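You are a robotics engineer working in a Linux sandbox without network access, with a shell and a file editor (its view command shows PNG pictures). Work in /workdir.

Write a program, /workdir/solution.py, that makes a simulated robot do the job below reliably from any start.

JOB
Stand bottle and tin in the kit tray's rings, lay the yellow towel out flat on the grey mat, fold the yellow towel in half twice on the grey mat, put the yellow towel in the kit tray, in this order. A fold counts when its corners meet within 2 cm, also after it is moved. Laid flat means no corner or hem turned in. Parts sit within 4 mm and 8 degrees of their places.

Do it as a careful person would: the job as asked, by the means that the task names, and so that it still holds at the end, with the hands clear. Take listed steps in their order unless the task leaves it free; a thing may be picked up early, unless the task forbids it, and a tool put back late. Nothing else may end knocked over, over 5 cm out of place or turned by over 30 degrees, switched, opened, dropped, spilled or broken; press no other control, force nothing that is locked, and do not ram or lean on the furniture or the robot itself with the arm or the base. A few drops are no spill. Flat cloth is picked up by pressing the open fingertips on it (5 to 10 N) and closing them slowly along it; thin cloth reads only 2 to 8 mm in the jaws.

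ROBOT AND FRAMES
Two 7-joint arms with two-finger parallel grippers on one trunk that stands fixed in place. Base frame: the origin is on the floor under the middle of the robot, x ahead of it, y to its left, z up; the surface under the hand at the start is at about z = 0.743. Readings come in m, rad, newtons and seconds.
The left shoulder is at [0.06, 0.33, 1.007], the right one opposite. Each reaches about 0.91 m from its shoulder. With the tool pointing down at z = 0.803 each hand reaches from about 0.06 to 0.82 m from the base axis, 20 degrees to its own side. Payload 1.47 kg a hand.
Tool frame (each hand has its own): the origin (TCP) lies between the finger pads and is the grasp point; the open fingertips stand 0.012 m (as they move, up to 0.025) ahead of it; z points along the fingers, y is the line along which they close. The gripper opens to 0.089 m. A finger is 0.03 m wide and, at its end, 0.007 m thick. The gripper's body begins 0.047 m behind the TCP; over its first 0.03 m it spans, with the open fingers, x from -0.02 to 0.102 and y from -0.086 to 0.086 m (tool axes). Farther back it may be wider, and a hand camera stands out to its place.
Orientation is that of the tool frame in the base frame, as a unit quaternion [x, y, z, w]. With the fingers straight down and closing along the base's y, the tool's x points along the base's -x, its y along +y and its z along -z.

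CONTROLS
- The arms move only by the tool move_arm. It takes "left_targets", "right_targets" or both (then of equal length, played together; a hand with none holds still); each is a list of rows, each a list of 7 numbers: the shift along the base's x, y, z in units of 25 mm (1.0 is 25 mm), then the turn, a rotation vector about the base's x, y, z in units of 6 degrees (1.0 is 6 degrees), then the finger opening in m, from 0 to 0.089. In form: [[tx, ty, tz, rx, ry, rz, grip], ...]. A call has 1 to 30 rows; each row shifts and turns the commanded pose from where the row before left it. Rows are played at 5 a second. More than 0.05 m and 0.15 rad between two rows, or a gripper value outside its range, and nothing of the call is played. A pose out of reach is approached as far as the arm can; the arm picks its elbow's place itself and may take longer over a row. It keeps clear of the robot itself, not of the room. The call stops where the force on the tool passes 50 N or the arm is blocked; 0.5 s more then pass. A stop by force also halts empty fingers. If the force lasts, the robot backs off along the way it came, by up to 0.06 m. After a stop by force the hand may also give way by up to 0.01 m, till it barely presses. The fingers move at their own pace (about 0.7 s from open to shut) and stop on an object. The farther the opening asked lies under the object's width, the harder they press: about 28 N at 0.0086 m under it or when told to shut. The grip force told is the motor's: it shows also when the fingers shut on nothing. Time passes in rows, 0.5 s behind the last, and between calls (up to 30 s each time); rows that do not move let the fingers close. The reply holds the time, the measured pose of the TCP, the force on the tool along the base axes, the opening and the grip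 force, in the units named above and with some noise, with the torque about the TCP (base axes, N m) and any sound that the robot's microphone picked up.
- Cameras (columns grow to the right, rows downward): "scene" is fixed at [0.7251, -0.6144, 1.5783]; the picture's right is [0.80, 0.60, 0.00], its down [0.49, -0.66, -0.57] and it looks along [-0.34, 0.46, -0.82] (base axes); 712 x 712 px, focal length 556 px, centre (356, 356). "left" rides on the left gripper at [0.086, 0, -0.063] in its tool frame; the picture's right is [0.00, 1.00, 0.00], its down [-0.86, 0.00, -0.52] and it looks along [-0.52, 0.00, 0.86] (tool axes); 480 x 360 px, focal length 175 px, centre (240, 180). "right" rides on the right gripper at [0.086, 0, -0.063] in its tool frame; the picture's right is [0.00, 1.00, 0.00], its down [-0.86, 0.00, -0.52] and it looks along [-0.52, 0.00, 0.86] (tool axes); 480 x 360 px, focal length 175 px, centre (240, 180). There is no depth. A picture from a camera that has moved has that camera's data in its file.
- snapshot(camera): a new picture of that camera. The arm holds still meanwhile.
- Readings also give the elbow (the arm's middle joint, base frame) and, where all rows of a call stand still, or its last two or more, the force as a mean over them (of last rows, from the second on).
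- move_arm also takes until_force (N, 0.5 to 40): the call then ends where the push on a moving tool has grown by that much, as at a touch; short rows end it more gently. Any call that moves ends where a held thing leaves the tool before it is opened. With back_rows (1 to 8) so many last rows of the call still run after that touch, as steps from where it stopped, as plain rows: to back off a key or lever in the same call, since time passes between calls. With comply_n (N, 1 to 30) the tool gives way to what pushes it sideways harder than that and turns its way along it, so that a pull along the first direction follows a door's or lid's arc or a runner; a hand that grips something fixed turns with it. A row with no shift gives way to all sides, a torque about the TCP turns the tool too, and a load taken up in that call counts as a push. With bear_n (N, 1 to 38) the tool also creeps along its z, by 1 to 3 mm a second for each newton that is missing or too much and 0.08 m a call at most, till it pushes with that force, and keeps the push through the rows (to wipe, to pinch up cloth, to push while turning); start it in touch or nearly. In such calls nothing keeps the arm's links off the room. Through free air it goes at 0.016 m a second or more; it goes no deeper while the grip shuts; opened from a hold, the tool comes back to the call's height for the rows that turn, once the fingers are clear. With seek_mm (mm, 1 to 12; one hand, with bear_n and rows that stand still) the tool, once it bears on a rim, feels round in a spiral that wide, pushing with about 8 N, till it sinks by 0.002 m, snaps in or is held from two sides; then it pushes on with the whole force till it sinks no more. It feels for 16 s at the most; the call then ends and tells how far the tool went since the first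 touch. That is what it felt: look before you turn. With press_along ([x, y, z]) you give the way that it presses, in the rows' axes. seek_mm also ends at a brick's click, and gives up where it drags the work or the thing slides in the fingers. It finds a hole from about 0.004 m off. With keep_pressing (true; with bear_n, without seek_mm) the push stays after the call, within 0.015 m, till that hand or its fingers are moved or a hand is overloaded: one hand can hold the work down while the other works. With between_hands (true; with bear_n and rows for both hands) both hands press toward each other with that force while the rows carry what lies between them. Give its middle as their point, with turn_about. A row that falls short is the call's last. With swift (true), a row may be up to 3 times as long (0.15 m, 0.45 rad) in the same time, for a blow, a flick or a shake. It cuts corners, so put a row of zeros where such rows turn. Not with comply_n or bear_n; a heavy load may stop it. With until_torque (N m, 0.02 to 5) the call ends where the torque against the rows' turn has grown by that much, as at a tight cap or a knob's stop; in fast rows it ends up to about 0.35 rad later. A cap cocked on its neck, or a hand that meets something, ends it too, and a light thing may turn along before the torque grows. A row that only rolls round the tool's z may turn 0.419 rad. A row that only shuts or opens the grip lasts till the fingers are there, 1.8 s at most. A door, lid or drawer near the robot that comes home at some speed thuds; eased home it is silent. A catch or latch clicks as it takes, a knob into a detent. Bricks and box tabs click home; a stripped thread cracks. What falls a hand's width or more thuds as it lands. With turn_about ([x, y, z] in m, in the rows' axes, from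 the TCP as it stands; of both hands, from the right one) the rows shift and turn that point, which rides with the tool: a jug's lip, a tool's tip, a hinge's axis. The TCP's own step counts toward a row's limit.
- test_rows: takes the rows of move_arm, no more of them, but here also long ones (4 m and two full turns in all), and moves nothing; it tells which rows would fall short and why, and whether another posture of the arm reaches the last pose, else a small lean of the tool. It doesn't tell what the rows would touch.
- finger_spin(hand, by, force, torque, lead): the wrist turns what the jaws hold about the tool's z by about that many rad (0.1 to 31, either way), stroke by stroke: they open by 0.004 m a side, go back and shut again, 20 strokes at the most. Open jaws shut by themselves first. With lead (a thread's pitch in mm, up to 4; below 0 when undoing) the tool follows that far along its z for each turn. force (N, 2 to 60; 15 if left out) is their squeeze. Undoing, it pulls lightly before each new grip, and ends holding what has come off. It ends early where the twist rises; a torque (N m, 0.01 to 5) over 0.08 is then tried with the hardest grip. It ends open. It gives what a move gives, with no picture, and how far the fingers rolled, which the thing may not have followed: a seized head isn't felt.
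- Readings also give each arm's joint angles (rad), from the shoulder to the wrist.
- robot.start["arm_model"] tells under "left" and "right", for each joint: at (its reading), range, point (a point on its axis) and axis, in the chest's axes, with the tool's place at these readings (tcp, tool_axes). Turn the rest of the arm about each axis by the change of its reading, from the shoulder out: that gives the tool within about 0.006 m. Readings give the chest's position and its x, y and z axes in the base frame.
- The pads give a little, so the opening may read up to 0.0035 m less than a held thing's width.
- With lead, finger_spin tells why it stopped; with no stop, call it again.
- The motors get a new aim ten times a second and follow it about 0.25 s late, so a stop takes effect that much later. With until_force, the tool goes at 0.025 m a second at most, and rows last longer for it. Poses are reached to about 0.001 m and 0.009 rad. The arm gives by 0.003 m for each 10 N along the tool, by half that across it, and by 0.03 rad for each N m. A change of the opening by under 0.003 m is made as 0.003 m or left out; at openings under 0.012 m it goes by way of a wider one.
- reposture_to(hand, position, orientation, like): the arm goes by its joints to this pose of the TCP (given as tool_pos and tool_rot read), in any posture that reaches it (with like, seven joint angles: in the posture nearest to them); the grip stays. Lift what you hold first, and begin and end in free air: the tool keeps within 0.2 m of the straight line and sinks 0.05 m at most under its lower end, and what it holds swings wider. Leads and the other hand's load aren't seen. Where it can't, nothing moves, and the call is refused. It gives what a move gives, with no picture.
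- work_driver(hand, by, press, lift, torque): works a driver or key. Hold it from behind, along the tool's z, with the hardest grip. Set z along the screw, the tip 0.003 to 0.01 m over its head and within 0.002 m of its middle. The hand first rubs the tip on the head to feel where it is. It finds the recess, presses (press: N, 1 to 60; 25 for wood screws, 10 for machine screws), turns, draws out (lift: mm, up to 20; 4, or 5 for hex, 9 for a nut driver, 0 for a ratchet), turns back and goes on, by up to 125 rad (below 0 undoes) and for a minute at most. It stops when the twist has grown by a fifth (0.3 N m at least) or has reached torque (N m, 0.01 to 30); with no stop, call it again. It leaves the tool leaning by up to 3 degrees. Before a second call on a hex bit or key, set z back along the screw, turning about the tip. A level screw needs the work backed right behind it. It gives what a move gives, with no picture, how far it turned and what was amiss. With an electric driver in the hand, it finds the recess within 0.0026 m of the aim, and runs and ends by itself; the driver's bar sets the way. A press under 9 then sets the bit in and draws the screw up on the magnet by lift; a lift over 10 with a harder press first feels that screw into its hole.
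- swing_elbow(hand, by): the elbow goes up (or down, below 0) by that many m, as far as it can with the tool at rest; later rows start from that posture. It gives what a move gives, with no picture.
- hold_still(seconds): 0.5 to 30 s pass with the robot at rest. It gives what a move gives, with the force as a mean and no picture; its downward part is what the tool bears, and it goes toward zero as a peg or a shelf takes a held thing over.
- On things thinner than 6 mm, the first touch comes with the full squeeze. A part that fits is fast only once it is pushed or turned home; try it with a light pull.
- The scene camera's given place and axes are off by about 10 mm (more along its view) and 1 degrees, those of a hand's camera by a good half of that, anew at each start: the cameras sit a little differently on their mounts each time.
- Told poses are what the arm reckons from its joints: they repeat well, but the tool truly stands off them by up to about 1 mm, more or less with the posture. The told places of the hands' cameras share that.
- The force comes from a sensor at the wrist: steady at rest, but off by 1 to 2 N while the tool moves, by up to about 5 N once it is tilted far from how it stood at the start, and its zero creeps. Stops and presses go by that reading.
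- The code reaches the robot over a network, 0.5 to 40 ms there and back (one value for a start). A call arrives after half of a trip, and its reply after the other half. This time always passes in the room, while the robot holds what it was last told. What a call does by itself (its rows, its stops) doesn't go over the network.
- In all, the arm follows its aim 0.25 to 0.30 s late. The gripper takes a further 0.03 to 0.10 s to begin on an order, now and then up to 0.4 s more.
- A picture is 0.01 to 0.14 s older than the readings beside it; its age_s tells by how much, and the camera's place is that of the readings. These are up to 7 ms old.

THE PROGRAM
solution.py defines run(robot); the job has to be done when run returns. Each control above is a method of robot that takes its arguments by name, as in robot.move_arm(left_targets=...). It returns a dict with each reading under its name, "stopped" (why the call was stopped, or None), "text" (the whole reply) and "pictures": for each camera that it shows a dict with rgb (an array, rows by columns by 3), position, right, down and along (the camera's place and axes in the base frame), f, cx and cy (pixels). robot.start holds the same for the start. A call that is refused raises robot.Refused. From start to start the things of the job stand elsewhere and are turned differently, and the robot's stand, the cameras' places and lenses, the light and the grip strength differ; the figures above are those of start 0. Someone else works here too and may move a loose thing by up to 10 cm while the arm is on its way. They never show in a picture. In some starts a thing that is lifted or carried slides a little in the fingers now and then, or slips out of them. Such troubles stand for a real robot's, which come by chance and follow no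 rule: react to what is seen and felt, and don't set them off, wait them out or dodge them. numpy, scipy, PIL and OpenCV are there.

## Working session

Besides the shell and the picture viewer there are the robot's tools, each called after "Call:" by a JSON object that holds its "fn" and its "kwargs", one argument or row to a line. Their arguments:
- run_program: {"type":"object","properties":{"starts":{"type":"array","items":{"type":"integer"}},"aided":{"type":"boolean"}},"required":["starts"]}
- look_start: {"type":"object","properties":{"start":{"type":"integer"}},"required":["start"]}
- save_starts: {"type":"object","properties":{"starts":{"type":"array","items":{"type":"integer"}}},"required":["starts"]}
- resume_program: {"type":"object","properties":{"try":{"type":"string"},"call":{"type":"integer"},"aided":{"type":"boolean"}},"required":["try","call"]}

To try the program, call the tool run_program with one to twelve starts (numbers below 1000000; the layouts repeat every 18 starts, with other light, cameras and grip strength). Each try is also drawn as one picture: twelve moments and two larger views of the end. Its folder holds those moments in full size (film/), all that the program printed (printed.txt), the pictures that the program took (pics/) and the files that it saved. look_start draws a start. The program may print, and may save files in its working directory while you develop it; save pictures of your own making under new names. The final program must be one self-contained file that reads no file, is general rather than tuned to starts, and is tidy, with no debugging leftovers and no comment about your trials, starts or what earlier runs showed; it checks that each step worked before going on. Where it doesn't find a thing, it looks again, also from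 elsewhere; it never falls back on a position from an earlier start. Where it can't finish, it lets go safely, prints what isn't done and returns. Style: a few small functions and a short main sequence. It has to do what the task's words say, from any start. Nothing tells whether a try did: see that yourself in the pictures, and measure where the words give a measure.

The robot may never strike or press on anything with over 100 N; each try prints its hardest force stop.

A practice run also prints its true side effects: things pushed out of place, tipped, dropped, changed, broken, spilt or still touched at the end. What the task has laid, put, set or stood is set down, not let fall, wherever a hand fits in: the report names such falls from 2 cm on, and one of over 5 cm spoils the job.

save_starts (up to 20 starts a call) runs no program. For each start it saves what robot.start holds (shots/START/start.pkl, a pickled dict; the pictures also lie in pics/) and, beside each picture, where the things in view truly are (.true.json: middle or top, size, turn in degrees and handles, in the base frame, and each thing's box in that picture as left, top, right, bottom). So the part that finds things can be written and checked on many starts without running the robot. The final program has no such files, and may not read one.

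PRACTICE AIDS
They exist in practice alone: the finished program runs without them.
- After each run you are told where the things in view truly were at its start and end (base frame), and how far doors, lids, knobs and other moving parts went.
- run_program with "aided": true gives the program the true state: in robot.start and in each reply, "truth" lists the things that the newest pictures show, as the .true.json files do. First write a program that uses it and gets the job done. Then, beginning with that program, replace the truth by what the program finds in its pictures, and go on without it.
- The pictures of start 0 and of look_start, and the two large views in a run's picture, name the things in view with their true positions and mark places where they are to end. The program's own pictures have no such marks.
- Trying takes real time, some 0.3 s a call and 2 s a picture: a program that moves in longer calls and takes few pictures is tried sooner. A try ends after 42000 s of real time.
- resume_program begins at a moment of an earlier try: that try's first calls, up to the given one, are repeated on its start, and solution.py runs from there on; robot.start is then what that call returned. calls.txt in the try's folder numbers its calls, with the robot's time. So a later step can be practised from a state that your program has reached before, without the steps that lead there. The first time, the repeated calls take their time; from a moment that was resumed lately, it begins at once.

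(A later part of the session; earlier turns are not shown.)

View /tmp/sheet0.png

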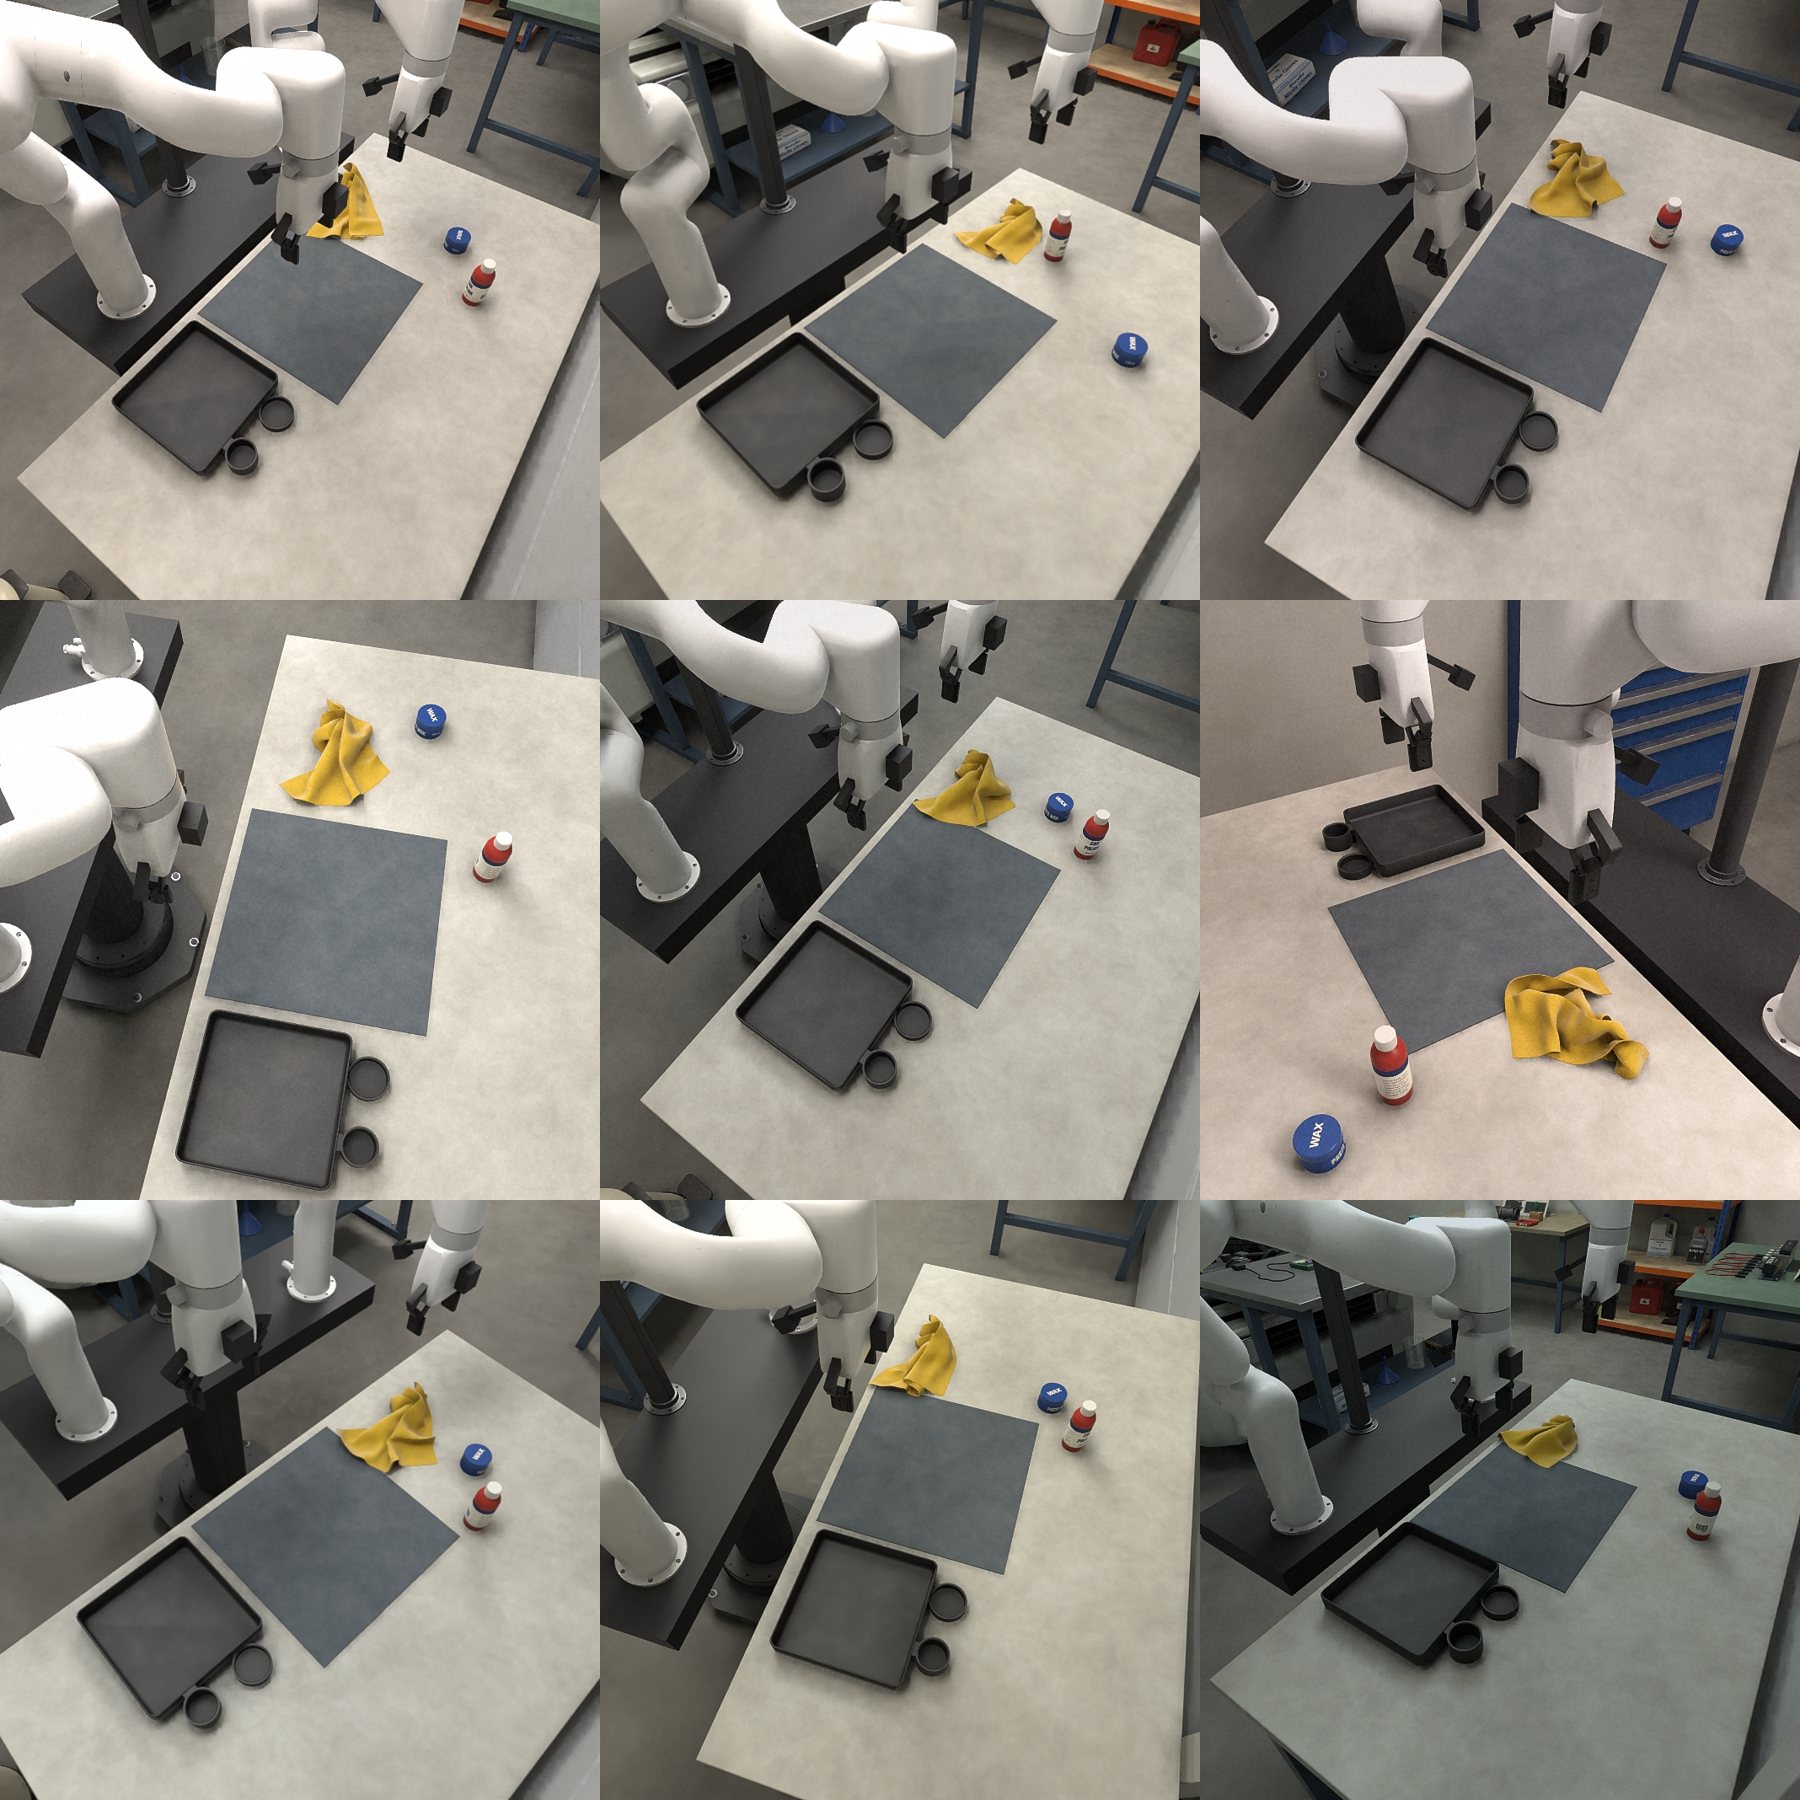

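View /tmp/sheet1.png

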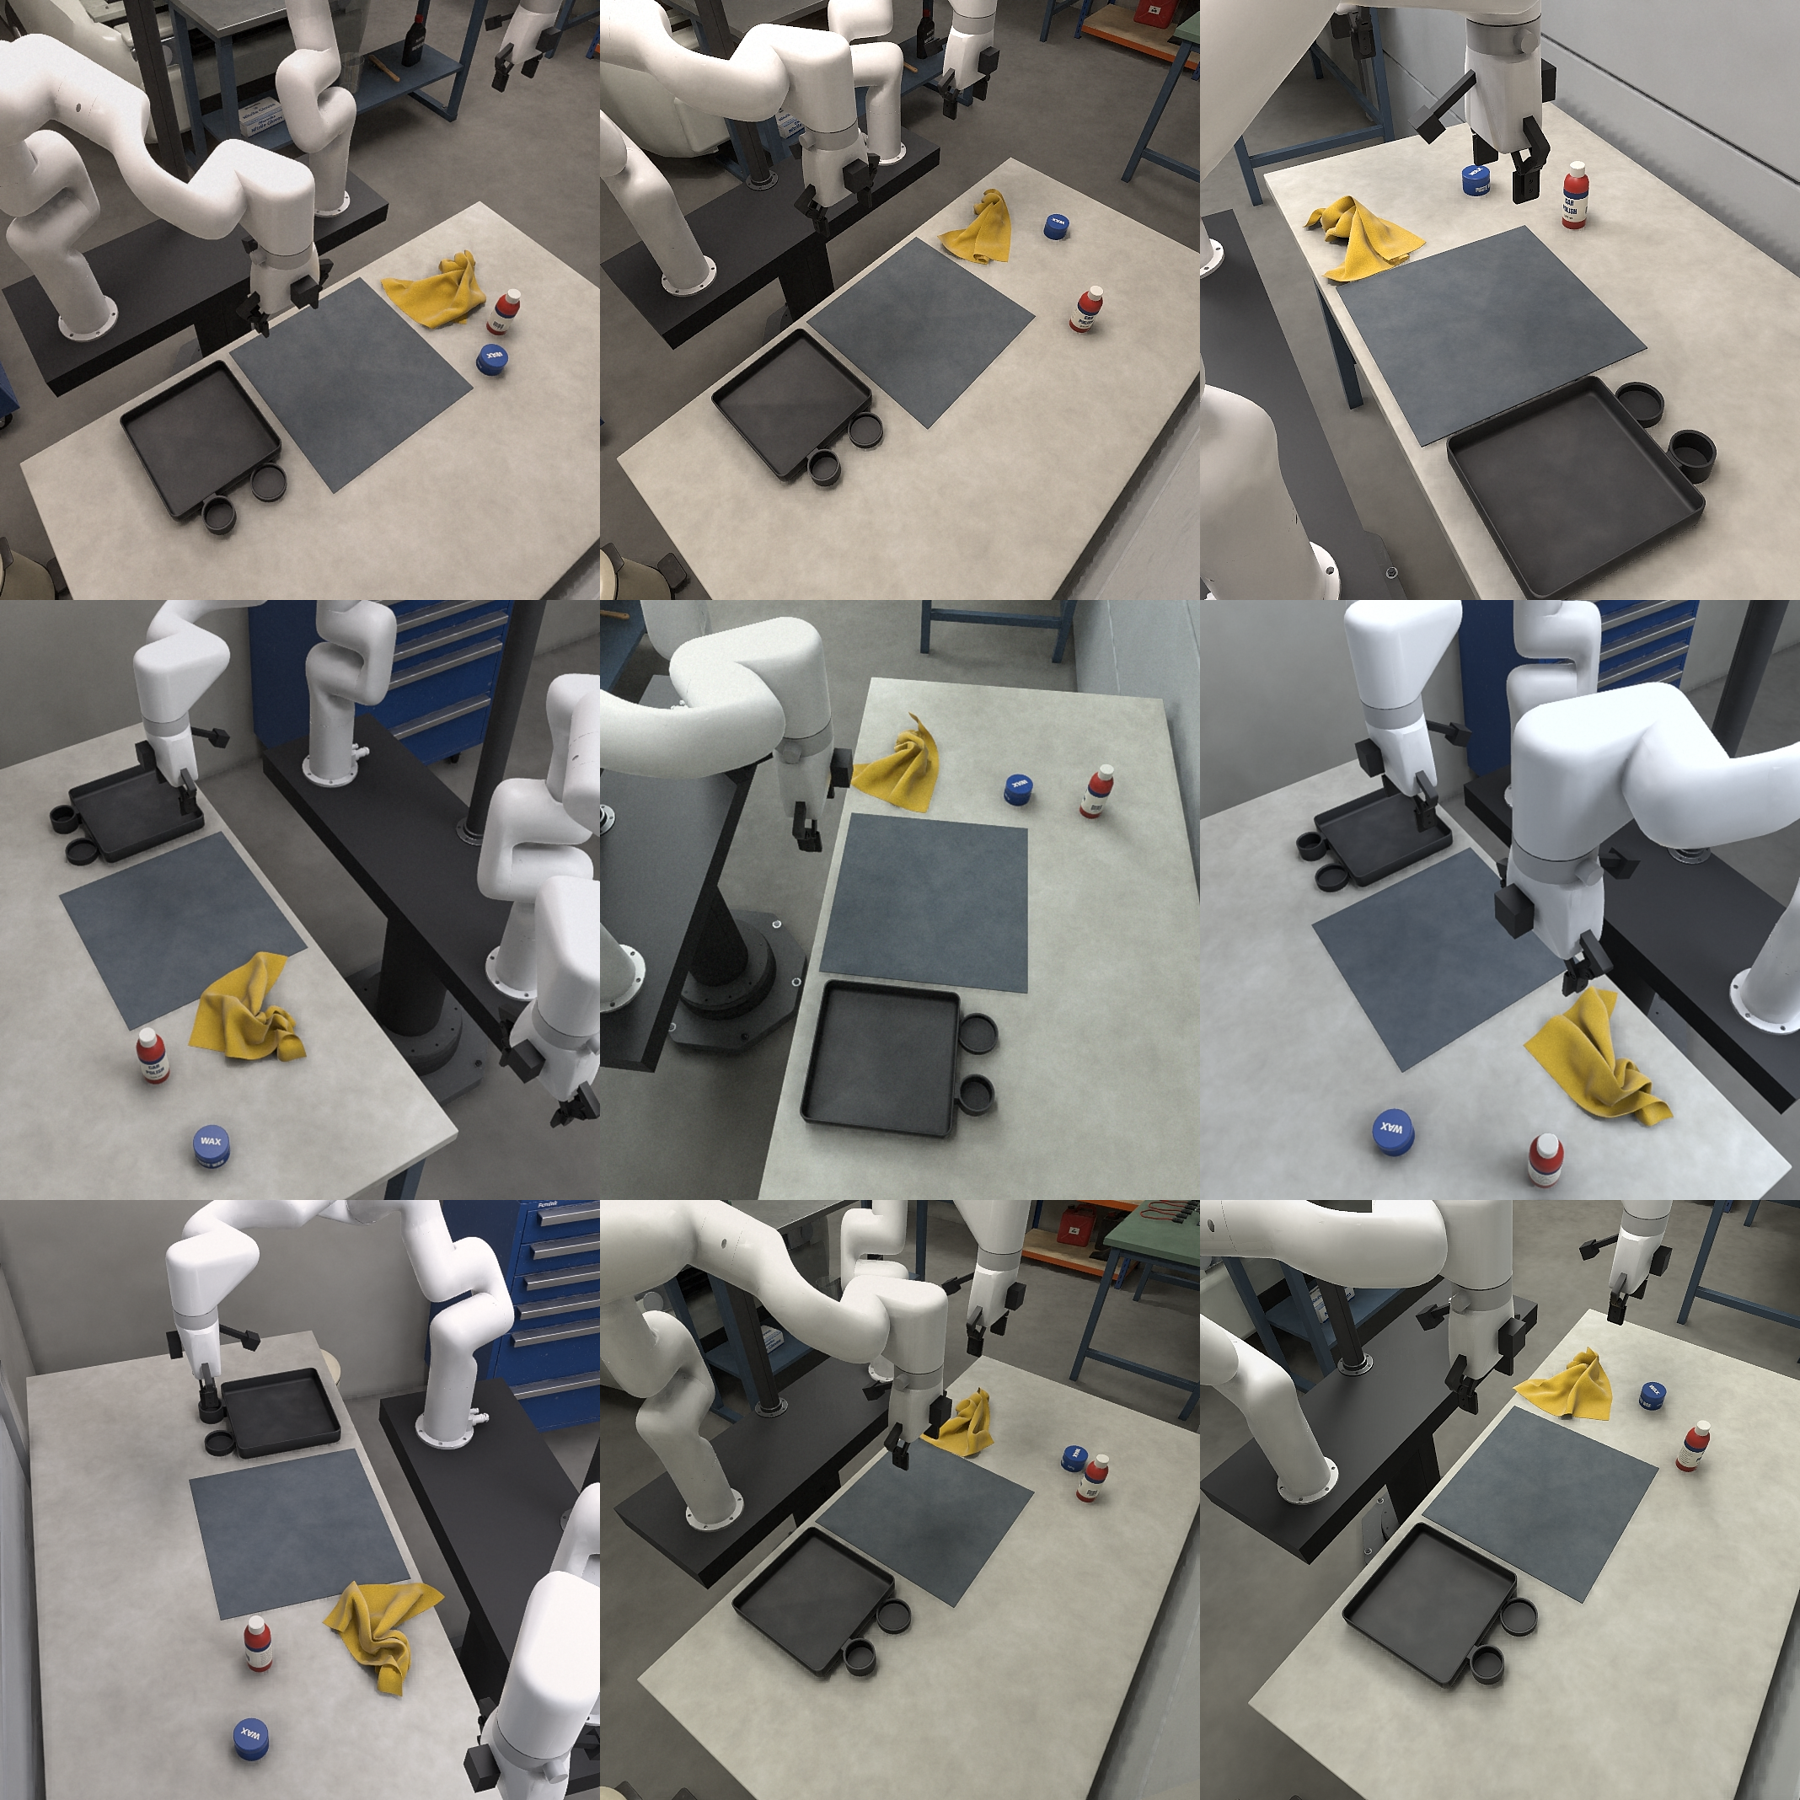

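```bash
cd /workdir; python3 -c "
import json,pickle,numpy as np
for i in range(18):
    t=json.load(open(f'shots/{i}/pics/000_scene.true.json'))
    s=pickle.load(open(f'shots/{i}/start.pkl','rb'))
    print('---',i,s['left_tool_pos'],s['right_tool_pos'],s['left_tool_rot'],s['chest position'],s['pictures']['scene']['position'],s['pictures']['scene']['f'],s['pictures']['left']['f'],s['pictures']['right']['f'],s['pictures']['scene']['rgb'].shape)
    for th in t['things']:
        th.pop('box',None); th.pop('corners',None)
        print('  ',th)
"
```

```text
--- 0 [0.4358, 0.158, 1.0167] [0.4278, -0.1754, 1.0272] [-0.002, 1.0, -0.001, 0.001] [-0.0001, -0.0001, 1.007] [ 0.7251 -0.6144  1.5783] 556.0 174.7 174.7 (712, 712, 3)
   {'name': 'polish bottle', 'centre': [0.681, 0.111, 0.801], 'size': [0.044, 0.044, 0.122], 'yaw': -45.0, 'tilt': 0, 'foot_top_z': [0.74, 0.862]}
   {'name': 'wax tin', 'centre': [0.585, 0.234, 0.76], 'size': [0.055, 0.055, 0.04], 'yaw': -76.0, 'tilt': 0, 'foot_top_z': [0.74, 0.78]}
   {'name': 'yellow towel', 'centre': [0.304, 0.205, 0.758], 'top_z': 0.809, 'own_corners': [[0.215, 0.309, 0.759], [0.288, 0.253, 0.741], [0.276, 0.049, 0.744], [0.428, 0.167, 0.741]], 'lies_open': 0.32}
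   {'name': 'grey mat', 'top': [0.395, -0.095, 0.743], 'size': [0.36, 0.36], 'yaw': -90.0}
   {'name': 'kit tray', 'top': [0.348, -0.413, 0.744], 'size': [0.219, 0.219], 'yaw': -90.0}
   {'name': 'kit tray', 'centre': [0.381, -0.413, 0.757], 'size': [0.225, 0.29, 0.035], 'yaw': -90.0, 'tilt': 0, 'foot_top_z': [0.74, 0.775]}
--- 1 [0.4467, 0.2853, 1.0389] [0.4519, -0.1021, 1.0158] [0.0, 1.0, 0.0, 0.0] [-0.0001, -0.0, 1.007] [ 0.8728 -0.605   1.532 ] 622.4 174.7 174.7 (712, 712, 3)
   {'name': 'polish bottle', 'centre': [0.513, 0.303, 0.801], 'size': [0.044, 0.044, 0.122], 'yaw': 85.0, 'tilt': 0, 'foot_top_z': [0.74, 0.862]}
   {'name': 'wax tin', 'centre': [0.767, 0.144, 0.76], 'size': [0.055, 0.055, 0.04], 'yaw': -64.0, 'tilt': 0, 'foot_top_z': [0.74, 0.78]}
   {'name': 'yellow towel', 'centre': [0.395, 0.305, 0.756], 'top_z': 0.795, 'own_corners': [[0.327, 0.399, 0.751], [0.398, 0.33, 0.741], [0.296, 0.213, 0.741], [0.468, 0.221, 0.741]], 'lies_open': 0.26}
   {'name': 'grey mat', 'top': [0.445, -0.045, 0.743], 'size': [0.36, 0.36], 'yaw': -90.0}
   {'name': 'kit tray', 'top': [0.398, -0.363, 0.744], 'size': [0.219, 0.219], 'yaw': -90.0}
   {'name': 'kit tray', 'centre': [0.43, -0.363, 0.757], 'size': [0.225, 0.29, 0.035], 'yaw': -90.0, 'tilt': 0, 'foot_top_z': [0.74, 0.775]}
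--- 2 [0.4393, 0.2493, 1.026] [0.4371, -0.1514, 1.0144] [0.0, 1.0, 0.0, 0.0] [0.0001, 0.0001, 1.007] [ 0.7145 -0.539   1.6334] 633.8 174.7 174.7 (712, 712, 3)
   {'name': 'polish bottle', 'centre': [0.691, 0.237, 0.801], 'size': [0.044, 0.044, 0.122], 'yaw': 76.0, 'tilt': 0, 'foot_top_z': [0.74, 0.862]}
   {'name': 'wax tin', 'centre': [0.814, 0.286, 0.76], 'size': [0.055, 0.055, 0.04], 'yaw': 43.0, 'tilt': 0, 'foot_top_z': [0.74, 0.78]}
   {'name': 'yellow towel', 'centre': [0.453, 0.32, 0.755], 'top_z': 0.795, 'own_corners': [[0.361, 0.393, 0.741], [0.436, 0.34, 0.741], [0.409, 0.173, 0.764], [0.578, 0.328, 0.745]], 'lies_open': 0.35}
   {'name': 'grey mat', 'top': [0.545, 0.005, 0.743], 'size': [0.36, 0.36], 'yaw': -90.0}
   {'name': 'kit tray', 'top': [0.498, -0.313, 0.744], 'size': [0.219, 0.219], 'yaw': -90.0}
   {'name': 'kit tray', 'centre': [0.531, -0.313, 0.757], 'size': [0.225, 0.29, 0.035], 'yaw': -90.0, 'tilt': 0, 'foot_top_z': [0.74, 0.775]}
--- 3 [0.4683, 0.6451, 1.0378] [0.3925, -0.2454, 1.0549] [-0.001, 1.0, -0.001, 0.0] [-0.0002, 0.0, 1.007] [ 0.6188 -0.5943  1.7874] 779.8 174.7 174.7 (712, 712, 3)
   {'name': 'polish bottle', 'centre': [0.846, -0.016, 0.801], 'size': [0.044, 0.044, 0.122], 'yaw': 137.0, 'tilt': 0, 'foot_top_z': [0.74, 0.862]}
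   {'name': 'wax tin', 'centre': [0.715, 0.279, 0.76], 'size': [0.055, 0.055, 0.04], 'yaw': -62.0, 'tilt': 0, 'foot_top_z': [0.74, 0.78]}
   {'name': 'yellow towel', 'centre': [0.551, 0.187, 0.758], 'top_z': 0.801, 'own_corners': [[0.512, 0.303, 0.741], [0.544, 0.19, 0.741], [0.454, 0.096, 0.741], [0.655, 0.164, 0.741]], 'lies_open': 0.31}
   {'name': 'grey mat', 'top': [0.595, -0.145, 0.743], 'size': [0.36, 0.36], 'yaw': -90.0}
   {'name': 'kit tray', 'top': [0.548, -0.463, 0.744], 'size': [0.219, 0.219], 'yaw': -90.0}
   {'name': 'kit tray', 'centre': [0.581, -0.463, 0.757], 'size': [0.225, 0.29, 0.035], 'yaw': -90.0, 'tilt': 0, 'foot_top_z': [0.74, 0.775]}
--- 4 [0.423, 0.1866, 1.0375] [0.4454, -0.123, 1.014] [0.0, 1.0, 0.0, 0.0] [0.0, 0.0001, 1.0071] [ 0.7784 -0.5626  1.6124] 589.8 174.7 174.7 (712, 712, 3)
   {'name': 'polish bottle', 'centre': [0.745, 0.206, 0.801], 'size': [0.044, 0.044, 0.122], 'yaw': 35.0, 'tilt': 0, 'foot_top_z': [0.74, 0.862]}
   {'name': 'wax tin', 'centre': [0.652, 0.274, 0.76], 'size': [0.055, 0.055, 0.04], 'yaw': -24.0, 'tilt': 0, 'foot_top_z': [0.74, 0.78]}
   {'name': 'yellow towel', 'centre': [0.459, 0.233, 0.76], 'top_z': 0.803, 'own_corners': [[0.39, 0.331, 0.745], [0.451, 0.253, 0.741], [0.365, 0.117, 0.745], [0.566, 0.243, 0.741]], 'lies_open': 0.32}
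   {'name': 'grey mat', 'top': [0.545, -0.045, 0.743], 'size': [0.36, 0.36], 'yaw': -90.0}
   {'name': 'kit tray', 'top': [0.498, -0.363, 0.744], 'size': [0.219, 0.219], 'yaw': -90.0}
   {'name': 'kit tray', 'centre': [0.53, -0.363, 0.757], 'size': [0.225, 0.29, 0.035], 'yaw': -90.0, 'tilt': 0, 'foot_top_z': [0.74, 0.775]}
--- 5 [0.421, 0.1918, 1.0821] [0.4293, -0.1733, 1.0563] [0.0, 1.0, 0.0, 0.0] [0.0001, 0.0, 1.0071] [0.7133 0.572  1.4362] 721.2 174.7 174.7 (712, 712, 3)
   {'name': 'polish bottle', 'centre': [0.609, 0.13, 0.801], 'size': [0.044, 0.044, 0.122], 'yaw': -66.0, 'tilt': 0, 'foot_top_z': [0.74, 0.862]}
   {'name': 'wax tin', 'centre': [0.717, 0.163, 0.76], 'size': [0.055, 0.055, 0.04], 'yaw': -120.0, 'tilt': 0, 'foot_top_z': [0.74, 0.78]}
   {'name': 'yellow towel', 'centre': [0.346, 0.161, 0.757], 'top_z': 0.802, 'own_corners': [[0.287, 0.253, 0.748], [0.345, 0.186, 0.741], [0.261, 0.137, 0.741], [0.45, 0.163, 0.742]], 'lies_open': 0.26}
   {'name': 'grey mat', 'top': [0.395, -0.095, 0.743], 'size': [0.36, 0.36], 'yaw': -90.0}
   {'name': 'kit tray', 'top': [0.348, -0.413, 0.744], 'size': [0.219, 0.219], 'yaw': -90.0}
   {'name': 'kit tray', 'centre': [0.381, -0.413, 0.757], 'size': [0.225, 0.29, 0.035], 'yaw': -90.0, 'tilt': 0, 'foot_top_z': [0.74, 0.775]}
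--- 6 [0.4917, 0.2094, 0.9852] [0.4464, -0.2259, 1.0828] [0.0, 1.0, 0.002, 0.0] [0.0001, -0.0001, 1.007] [ 0.9183 -0.5361  1.6488] 638.4 174.7 174.7 (712, 712, 3)
   {'name': 'polish bottle', 'centre': [0.773, 0.082, 0.801], 'size': [0.044, 0.044, 0.122], 'yaw': -170.0, 'tilt': 0, 'foot_top_z': [0.74, 0.862]}
   {'name': 'wax tin', 'centre': [0.69, 0.185, 0.76], 'size': [0.055, 0.055, 0.04], 'yaw': 98.0, 'tilt': 0, 'foot_top_z': [0.74, 0.78]}
   {'name': 'yellow towel', 'centre': [0.523, 0.149, 0.757], 'top_z': 0.801, 'own_corners': [[0.465, 0.263, 0.752], [0.515, 0.179, 0.741], [0.451, 0.023, 0.778], [0.638, 0.136, 0.741]], 'lies_open': 0.32}
   {'name': 'grey mat', 'top': [0.595, -0.145, 0.743], 'size': [0.36, 0.36], 'yaw': -90.0}
   {'name': 'kit tray', 'top': [0.548, -0.463, 0.744], 'size': [0.219, 0.219], 'yaw': -90.0}
   {'name': 'kit tray', 'centre': [0.581, -0.463, 0.757], 'size': [0.225, 0.29, 0.035], 'yaw': -90.0, 'tilt': 0, 'foot_top_z': [0.74, 0.775]}
--- 7 [0.3123, 0.6416, 1.0842] [0.3807, -0.0899, 1.0582] [-0.001, 1.0, 0.0, 0.001] [0.0001, 0.0001, 1.0069] [ 0.6011 -0.5812  1.6615] 651.3 174.7 174.7 (712, 712, 3)
   {'name': 'polish bottle', 'centre': [0.748, 0.154, 0.801], 'size': [0.044, 0.044, 0.122], 'yaw': 49.0, 'tilt': 0, 'foot_top_z': [0.74, 0.862]}
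   {'name': 'wax tin', 'centre': [0.687, 0.246, 0.76], 'size': [0.055, 0.055, 0.04], 'yaw': 42.0, 'tilt': 0, 'foot_top_z': [0.74, 0.78]}
   {'name': 'yellow towel', 'centre': [0.399, 0.289, 0.759], 'top_z': 0.809, 'own_corners': [[0.367, 0.412, 0.746], [0.408, 0.316, 0.741], [0.297, 0.175, 0.746], [0.462, 0.195, 0.741]], 'lies_open': 0.28}
   {'name': 'grey mat', 'top': [0.495, 0.005, 0.743], 'size': [0.36, 0.36], 'yaw': -90.0}
   {'name': 'kit tray', 'top': [0.448, -0.313, 0.744], 'size': [0.219, 0.219], 'yaw': -90.0}
   {'name': 'kit tray', 'centre': [0.481, -0.313, 0.757], 'size': [0.225, 0.29, 0.035], 'yaw': -90.0, 'tilt': 0, 'foot_top_z': [0.74, 0.775]}
--- 8 [0.4462, 0.2437, 1.0512] [0.4319, -0.1662, 1.0094] [0.0, 1.0, 0.0, 0.001] [0.0, 0.0001, 1.0068] [ 0.8324 -0.7325  1.3962] 566.5 174.7 174.7 (712, 712, 3)
   {'name': 'polish bottle', 'centre': [0.78, 0.053, 0.801], 'size': [0.044, 0.044, 0.122], 'yaw': -105.0, 'tilt': 0, 'foot_top_z': [0.74, 0.862]}
   {'name': 'wax tin', 'centre': [0.73, 0.181, 0.76], 'size': [0.055, 0.055, 0.04], 'yaw': 85.0, 'tilt': 0, 'foot_top_z': [0.74, 0.78]}
   {'name': 'yellow towel', 'centre': [0.362, 0.205, 0.757], 'top_z': 0.797, 'own_corners': [[0.356, 0.321, 0.744], [0.374, 0.238, 0.741], [0.232, 0.171, 0.74], [0.422, 0.088, 0.746]], 'lies_open': 0.3}
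   {'name': 'grey mat', 'top': [0.445, -0.045, 0.743], 'size': [0.36, 0.36], 'yaw': -90.0}
   {'name': 'kit tray', 'top': [0.398, -0.363, 0.744], 'size': [0.219, 0.219], 'yaw': -90.0}
   {'name': 'kit tray', 'centre': [0.431, -0.363, 0.757], 'size': [0.225, 0.29, 0.035], 'yaw': -90.0, 'tilt': 0, 'foot_top_z': [0.74, 0.775]}
--- 9 [0.267, 0.6729, 1.0745] [0.4572, -0.0691, 0.9996] [0.0, 1.0, 0.0, -0.001] [-0.0, -0.0001, 1.007] [ 0.8669 -0.3475  1.6938] 614.6 174.7 174.7 (712, 712, 3)
   {'name': 'polish bottle', 'centre': [0.6, 0.387, 0.801], 'size': [0.044, 0.044, 0.122], 'yaw': -93.0, 'tilt': 0, 'foot_top_z': [0.74, 0.862]}
   {'name': 'wax tin', 'centre': [0.655, 0.302, 0.76], 'size': [0.055, 0.055, 0.04], 'yaw': -116.0, 'tilt': 0, 'foot_top_z': [0.74, 0.78]}
   {'name': 'yellow towel', 'centre': [0.461, 0.377, 0.756], 'top_z': 0.802, 'own_corners': [[0.405, 0.49, 0.752], [0.448, 0.404, 0.741], [0.35, 0.267, 0.741], [0.557, 0.339, 0.742]], 'lies_open': 0.34}
   {'name': 'grey mat', 'top': [0.495, 0.055, 0.743], 'size': [0.36, 0.36], 'yaw': -90.0}
   {'name': 'kit tray', 'top': [0.448, -0.263, 0.744], 'size': [0.219, 0.219], 'yaw': -90.0}
   {'name': 'kit tray', 'centre': [0.481, -0.263, 0.757], 'size': [0.225, 0.29, 0.035], 'yaw': -90.0, 'tilt': 0, 'foot_top_z': [0.74, 0.775]}
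--- 10 [0.3884, 0.2512, 1.0656] [0.4416, -0.1371, 1.053] [0.0, 1.0, 0.0, 0.0] [-0.0001, -0.0001, 1.007] [ 0.9233 -0.5076  1.6047] 562.9 174.7 174.7 (712, 712, 3)
   {'name': 'polish bottle', 'centre': [0.806, 0.182, 0.801], 'size': [0.044, 0.044, 0.122], 'yaw': 40.0, 'tilt': 0, 'foot_top_z': [0.74, 0.862]}
   {'name': 'wax tin', 'centre': [0.611, 0.387, 0.76], 'size': [0.055, 0.055, 0.04], 'yaw': -168.0, 'tilt': 0, 'foot_top_z': [0.74, 0.78]}
   {'name': 'yellow towel', 'centre': [0.473, 0.28, 0.757], 'top_z': 0.805, 'own_corners': [[0.391, 0.378, 0.746], [0.456, 0.329, 0.744], [0.424, 0.145, 0.777], [0.585, 0.224, 0.741]], 'lies_open': 0.32}
   {'name': 'grey mat', 'top': [0.545, -0.045, 0.743], 'size': [0.36, 0.36], 'yaw': -90.0}
   {'name': 'kit tray', 'top': [0.498, -0.363, 0.744], 'size': [0.219, 0.219], 'yaw': -90.0}
   {'name': 'kit tray', 'centre': [0.531, -0.363, 0.757], 'size': [0.225, 0.29, 0.035], 'yaw': -90.0, 'tilt': 0, 'foot_top_z': [0.74, 0.775]}
--- 11 [0.393, 0.2455, 1.0871] [0.4463, -0.1234, 1.0353] [-0.001, 1.0, 0.0, 0.0] [0.0001, 0.0002, 1.007] [ 0.1239 -0.7181  1.4264] 761.3 174.7 174.7 (712, 712, 3)
   {'name': 'polish bottle', 'centre': [0.707, 0.098, 0.801], 'size': [0.044, 0.044, 0.122], 'yaw': -65.0, 'tilt': 0, 'foot_top_z': [0.74, 0.862]}
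   {'name': 'wax tin', 'centre': [0.605, 0.293, 0.76], 'size': [0.055, 0.055, 0.04], 'yaw': 21.0, 'tilt': 0, 'foot_top_z': [0.74, 0.78]}
   {'name': 'yellow towel', 'centre': [0.345, 0.244, 0.758], 'top_z': 0.806, 'own_corners': [[0.263, 0.33, 0.745], [0.341, 0.281, 0.741], [0.25, 0.152, 0.761], [0.445, 0.175, 0.743]], 'lies_open': 0.29}
   {'name': 'grey mat', 'top': [0.445, -0.045, 0.743], 'size': [0.36, 0.36], 'yaw': -90.0}
   {'name': 'kit tray', 'top': [0.398, -0.363, 0.744], 'size': [0.219, 0.219], 'yaw': -90.0}
   {'name': 'kit tray', 'centre': [0.43, -0.363, 0.757], 'size': [0.225, 0.29, 0.035], 'yaw': -90.0, 'tilt': 0, 'foot_top_z': [0.74, 0.775]}
--- 12 [0.3478, 0.6088, 1.0354] [0.485, -0.1784, 0.9816] [0.0, 1.0, 0.0, 0.0] [-0.0001, -0.0001, 1.0071] [0.8575 0.8838 1.9635] 978.0 174.7 174.7 (712, 712, 3)
   {'name': 'polish bottle', 'centre': [0.717, 0.183, 0.801], 'size': [0.044, 0.044, 0.122], 'yaw': 164.0, 'tilt': 0, 'foot_top_z': [0.74, 0.862]}
   {'name': 'wax tin', 'centre': [0.698, 0.354, 0.76], 'size': [0.055, 0.055, 0.04], 'yaw': 144.0, 'tilt': 0, 'foot_top_z': [0.74, 0.78]}
   {'name': 'yellow towel', 'centre': [0.529, 0.176, 0.76], 'top_z': 0.806, 'own_corners': [[0.486, 0.283, 0.741], [0.521, 0.201, 0.741], [0.41, 0.086, 0.744], [0.65, 0.162, 0.741]], 'lies_open': 0.33}
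   {'name': 'grey mat', 'top': [0.545, -0.095, 0.743], 'size': [0.36, 0.36], 'yaw': -90.0}
   {'name': 'kit tray', 'top': [0.498, -0.413, 0.744], 'size': [0.219, 0.219], 'yaw': -90.0}
   {'name': 'kit tray', 'centre': [0.531, -0.413, 0.757], 'size': [0.225, 0.29, 0.035], 'yaw': -90.0, 'tilt': 0, 'foot_top_z': [0.74, 0.775]}
--- 13 [0.4451, 0.6731, 1.0369] [0.4285, -0.1743, 1.0372] [-0.001, 1.0, 0.0, -0.002] [-0.0001, -0.0003, 1.0069] [ 0.615  -0.6933  1.6608] 702.0 174.7 174.7 (712, 712, 3)
   {'name': 'polish bottle', 'centre': [0.902, 0.147, 0.801], 'size': [0.044, 0.044, 0.122], 'yaw': -110.0, 'tilt': 0, 'foot_top_z': [0.74, 0.862]}
   {'name': 'wax tin', 'centre': [0.752, 0.169, 0.76], 'size': [0.055, 0.055, 0.04], 'yaw': -151.0, 'tilt': 0, 'foot_top_z': [0.74, 0.78]}
   {'name': 'yellow towel', 'centre': [0.511, 0.231, 0.756], 'top_z': 0.801, 'own_corners': [[0.504, 0.349, 0.789], [0.527, 0.265, 0.741], [0.372, 0.21, 0.732], [0.567, 0.102, 0.742]], 'lies_open': 0.33}
   {'name': 'grey mat', 'top': [0.595, -0.095, 0.743], 'size': [0.36, 0.36], 'yaw': -90.0}
   {'name': 'kit tray', 'top': [0.548, -0.413, 0.744], 'size': [0.219, 0.219], 'yaw': -90.0}
   {'name': 'kit tray', 'centre': [0.581, -0.413, 0.757], 'size': [0.225, 0.29, 0.035], 'yaw': -90.0, 'tilt': 0, 'foot_top_z': [0.74, 0.775]}
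--- 14 [0.4611, 0.216, 1.0827] [0.443, -0.1337, 1.043] [0.0, 1.0, 0.0, 0.0] [-0.0, 0.0001, 1.0069] [0.698  0.4827 1.5847] 678.9 174.7 174.7 (712, 712, 3)
   {'name': 'polish bottle', 'centre': [0.532, 0.326, 0.801], 'size': [0.044, 0.044, 0.122], 'yaw': -108.0, 'tilt': 0, 'foot_top_z': [0.74, 0.862]}
   {'name': 'wax tin', 'centre': [0.679, 0.166, 0.76], 'size': [0.055, 0.055, 0.04], 'yaw': -47.0, 'tilt': 0, 'foot_top_z': [0.74, 0.78]}
   {'name': 'yellow towel', 'centre': [0.368, 0.257, 0.757], 'top_z': 0.803, 'own_corners': [[0.331, 0.376, 0.743], [0.381, 0.284, 0.741], [0.254, 0.172, 0.741], [0.443, 0.156, 0.741]], 'lies_open': 0.29}
   {'name': 'grey mat', 'top': [0.445, -0.095, 0.743], 'size': [0.36, 0.36], 'yaw': -90.0}
   {'name': 'kit tray', 'top': [0.398, -0.413, 0.744], 'size': [0.219, 0.219], 'yaw': -90.0}
   {'name': 'kit tray', 'centre': [0.43, -0.413, 0.757], 'size': [0.225, 0.29, 0.035], 'yaw': -90.0, 'tilt': 0, 'foot_top_z': [0.74, 0.775]}
--- 15 [0.3759, 0.5755, 1.0756] [0.5675, -0.3142, 0.9917] [0.0, 1.0, 0.0, 0.0] [-0.0001, -0.0, 1.007] [0.6794 0.8769 1.9699] 978.1 174.7 174.7 (712, 712, 3)
   {'name': 'polish bottle', 'centre': [0.575, 0.135, 0.801], 'size': [0.044, 0.044, 0.122], 'yaw': -20.0, 'tilt': 0, 'foot_top_z': [0.74, 0.862]}
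   {'name': 'wax tin', 'centre': [0.62, 0.282, 0.76], 'size': [0.055, 0.055, 0.04], 'yaw': -37.0, 'tilt': 0, 'foot_top_z': [0.74, 0.78]}
   {'name': 'yellow towel', 'centre': [0.358, 0.142, 0.757], 'top_z': 0.796, 'own_corners': [[0.362, 0.265, 0.748], [0.371, 0.173, 0.741], [0.221, 0.093, 0.747], [0.45, 0.085, 0.741]], 'lies_open': 0.31}
   {'name': 'grey mat', 'top': [0.445, -0.145, 0.743], 'size': [0.36, 0.36], 'yaw': -90.0}
   {'name': 'kit tray', 'top': [0.398, -0.463, 0.744], 'size': [0.219, 0.219], 'yaw': -90.0}
   {'name': 'kit tray', 'centre': [0.43, -0.463, 0.757], 'size': [0.225, 0.29, 0.035], 'yaw': -90.0, 'tilt': 0, 'foot_top_z': [0.74, 0.775]}
--- 16 [0.4255, 0.1813, 1.042] [0.4505, -0.1066, 0.9779] [0.001, 1.0, 0.0, 0.001] [0.0, -0.0, 1.0068] [ 0.784  -0.6102  1.535 ] 540.7 174.7 174.7 (712, 712, 3)
   {'name': 'polish bottle', 'centre': [0.725, 0.194, 0.801], 'size': [0.044, 0.044, 0.122], 'yaw': -85.0, 'tilt': 0, 'foot_top_z': [0.74, 0.862]}
   {'name': 'wax tin', 'centre': [0.66, 0.272, 0.76], 'size': [0.055, 0.055, 0.04], 'yaw': -86.0, 'tilt': 0, 'foot_top_z': [0.74, 0.78]}
   {'name': 'yellow towel', 'centre': [0.373, 0.253, 0.757], 'top_z': 0.798, 'own_corners': [[0.332, 0.378, 0.752], [0.376, 0.296, 0.741], [0.257, 0.159, 0.758], [0.469, 0.232, 0.742]], 'lies_open': 0.33}
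   {'name': 'grey mat', 'top': [0.445, -0.045, 0.743], 'size': [0.36, 0.36], 'yaw': -90.0}
   {'name': 'kit tray', 'top': [0.398, -0.363, 0.744], 'size': [0.219, 0.219], 'yaw': -90.0}
   {'name': 'kit tray', 'centre': [0.431, -0.363, 0.757], 'size': [0.225, 0.29, 0.035], 'yaw': -90.0, 'tilt': 0, 'foot_top_z': [0.74, 0.775]}
--- 17 [0.4891, 0.2144, 0.9946] [0.4257, -0.1825, 1.0653] [0.0, 1.0, 0.0, 0.0] [0.0, -0.0001, 1.0068] [ 0.7494 -0.6478  1.5772] 593.5 174.7 174.7 (712, 712, 3)
   {'name': 'polish bottle', 'centre': [0.719, 0.126, 0.801], 'size': [0.044, 0.044, 0.122], 'yaw': 88.0, 'tilt': 0, 'foot_top_z': [0.74, 0.862]}
   {'name': 'wax tin', 'centre': [0.582, 0.261, 0.76], 'size': [0.055, 0.055, 0.04], 'yaw': -32.0, 'tilt': 0, 'foot_top_z': [0.74, 0.78]}
   {'name': 'yellow towel', 'centre': [0.407, 0.225, 0.756], 'top_z': 0.797, 'own_corners': [[0.384, 0.348, 0.741], [0.406, 0.247, 0.741], [0.276, 0.139, 0.734], [0.525, 0.157, 0.742]], 'lies_open': 0.37}
   {'name': 'grey mat', 'top': [0.495, -0.095, 0.743], 'size': [0.36, 0.36], 'yaw': -90.0}
   {'name': 'kit tray', 'top': [0.448, -0.413, 0.744], 'size': [0.219, 0.219], 'yaw': -90.0}
   {'name': 'kit tray', 'centre': [0.481, -0.413, 0.757], 'size': [0.225, 0.29, 0.035], 'yaw': -90.0, 'tilt': 0, 'foot_top_z': [0.74, 0.775]}
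```

Call:
{"fn": "look_start", "kwargs": {
  "start": 5
}}

```text
time_s: 0.0
left_tool_pos: [0.421, 0.1918, 1.0821]
left_tool_rot: [0.0, 1.0, 0.0, 0.0]
left_wrist_force: [0.0, 0.0, 0.0]
left_ft_torque: [0.0, 0.0, 0.0]
left_finger_gap: 0.0888
left_finger_force: 0.1
left_joint angles: [0.667, -0.321, -0.251, 2.026, -0.08, 1.428, -2.702]
left_elbow: [0.0331, 0.3679, 1.3011]
right_tool_pos: [0.4293, -0.1733, 1.0563]
right_tool_rot: [0.0, 1.0, 0.0, 0.001]
right_wrist_force: [0.0, 0.0, 0.0]
right_ft_torque: [0.0, 0.0, 0.0]
right_finger_gap: 0.0888
right_finger_force: 0.2
right_joint angles: [1.468, -0.456, -0.866, 2.046, -0.346, 1.41, -2.429]
right_elbow: [0.0901, -0.432, 1.285]
chest position: [0.0001, 0.0, 1.0071]
chest axes: [[1.0, 0.0004, 0.0], [-0.0004, 1.0, 0.0], [0.0, 0.0, 1.0]]
pictures: runs/002_start5/pics/000_scene.png, runs/002_start5/pics/000_right.png, runs/002_start5/pics/000_left.png
```

View /workdir/runs/002_start5/pics/000_scene.png

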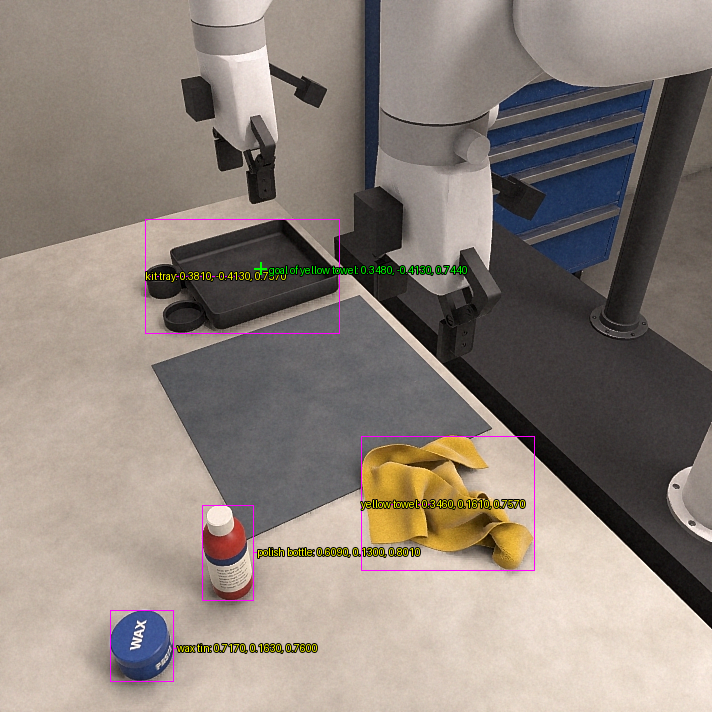

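```bash
cd /workdir; python3 -c "
from PIL import Image
W=Image.new('RGB',(4*480,5*360))
for i in range(18):
    im=Image.open(f'shots/{i}/pics/000_left.png')
    W.paste(im,((i%4)*480,(i//4)*360))
W.save(f'/tmp/sheetL.png')
"; ls -R runs | head -30; which gcc g++ cc clang; python3 -c "import mujoco" ; python3 -c "import numba"; python3 -c "import matplotlib; print(matplotlib.__version__)"; pip list 2>/dev/null
```

```text
runs:
002_start5

runs/002_start5:
pics

runs/002_start5/pics:
000_left.json
000_left.png
000_right.json
000_right.png
000_scene.json
000_scene.pngwhich: no gcc in (/usr/local/sbin:/usr/local/bin:/usr/sbin:/usr/bin:/sbin:/bin)
which: no g++ in (/usr/local/sbin:/usr/local/bin:/usr/sbin:/usr/bin:/sbin:/bin)
which: no cc in (/usr/local/sbin:/usr/local/bin:/usr/sbin:/usr/bin:/sbin:/bin)
which: no clang in (/usr/local/sbin:/usr/local/bin:/usr/sbin:/usr/bin:/sbin:/bin)
Traceback (most recent call last):
  File "<string>", line 1, in <module>
    import numba
ModuleNotFoundError: No module named 'numba'
Traceback (most recent call last):
  File "<string>", line 1, in <module>
    import matplotlib; print(matplotlib.__version__)
    ^^^^^^^^^^^^^^^^^
ModuleNotFoundError: No module named 'matplotlib'
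```

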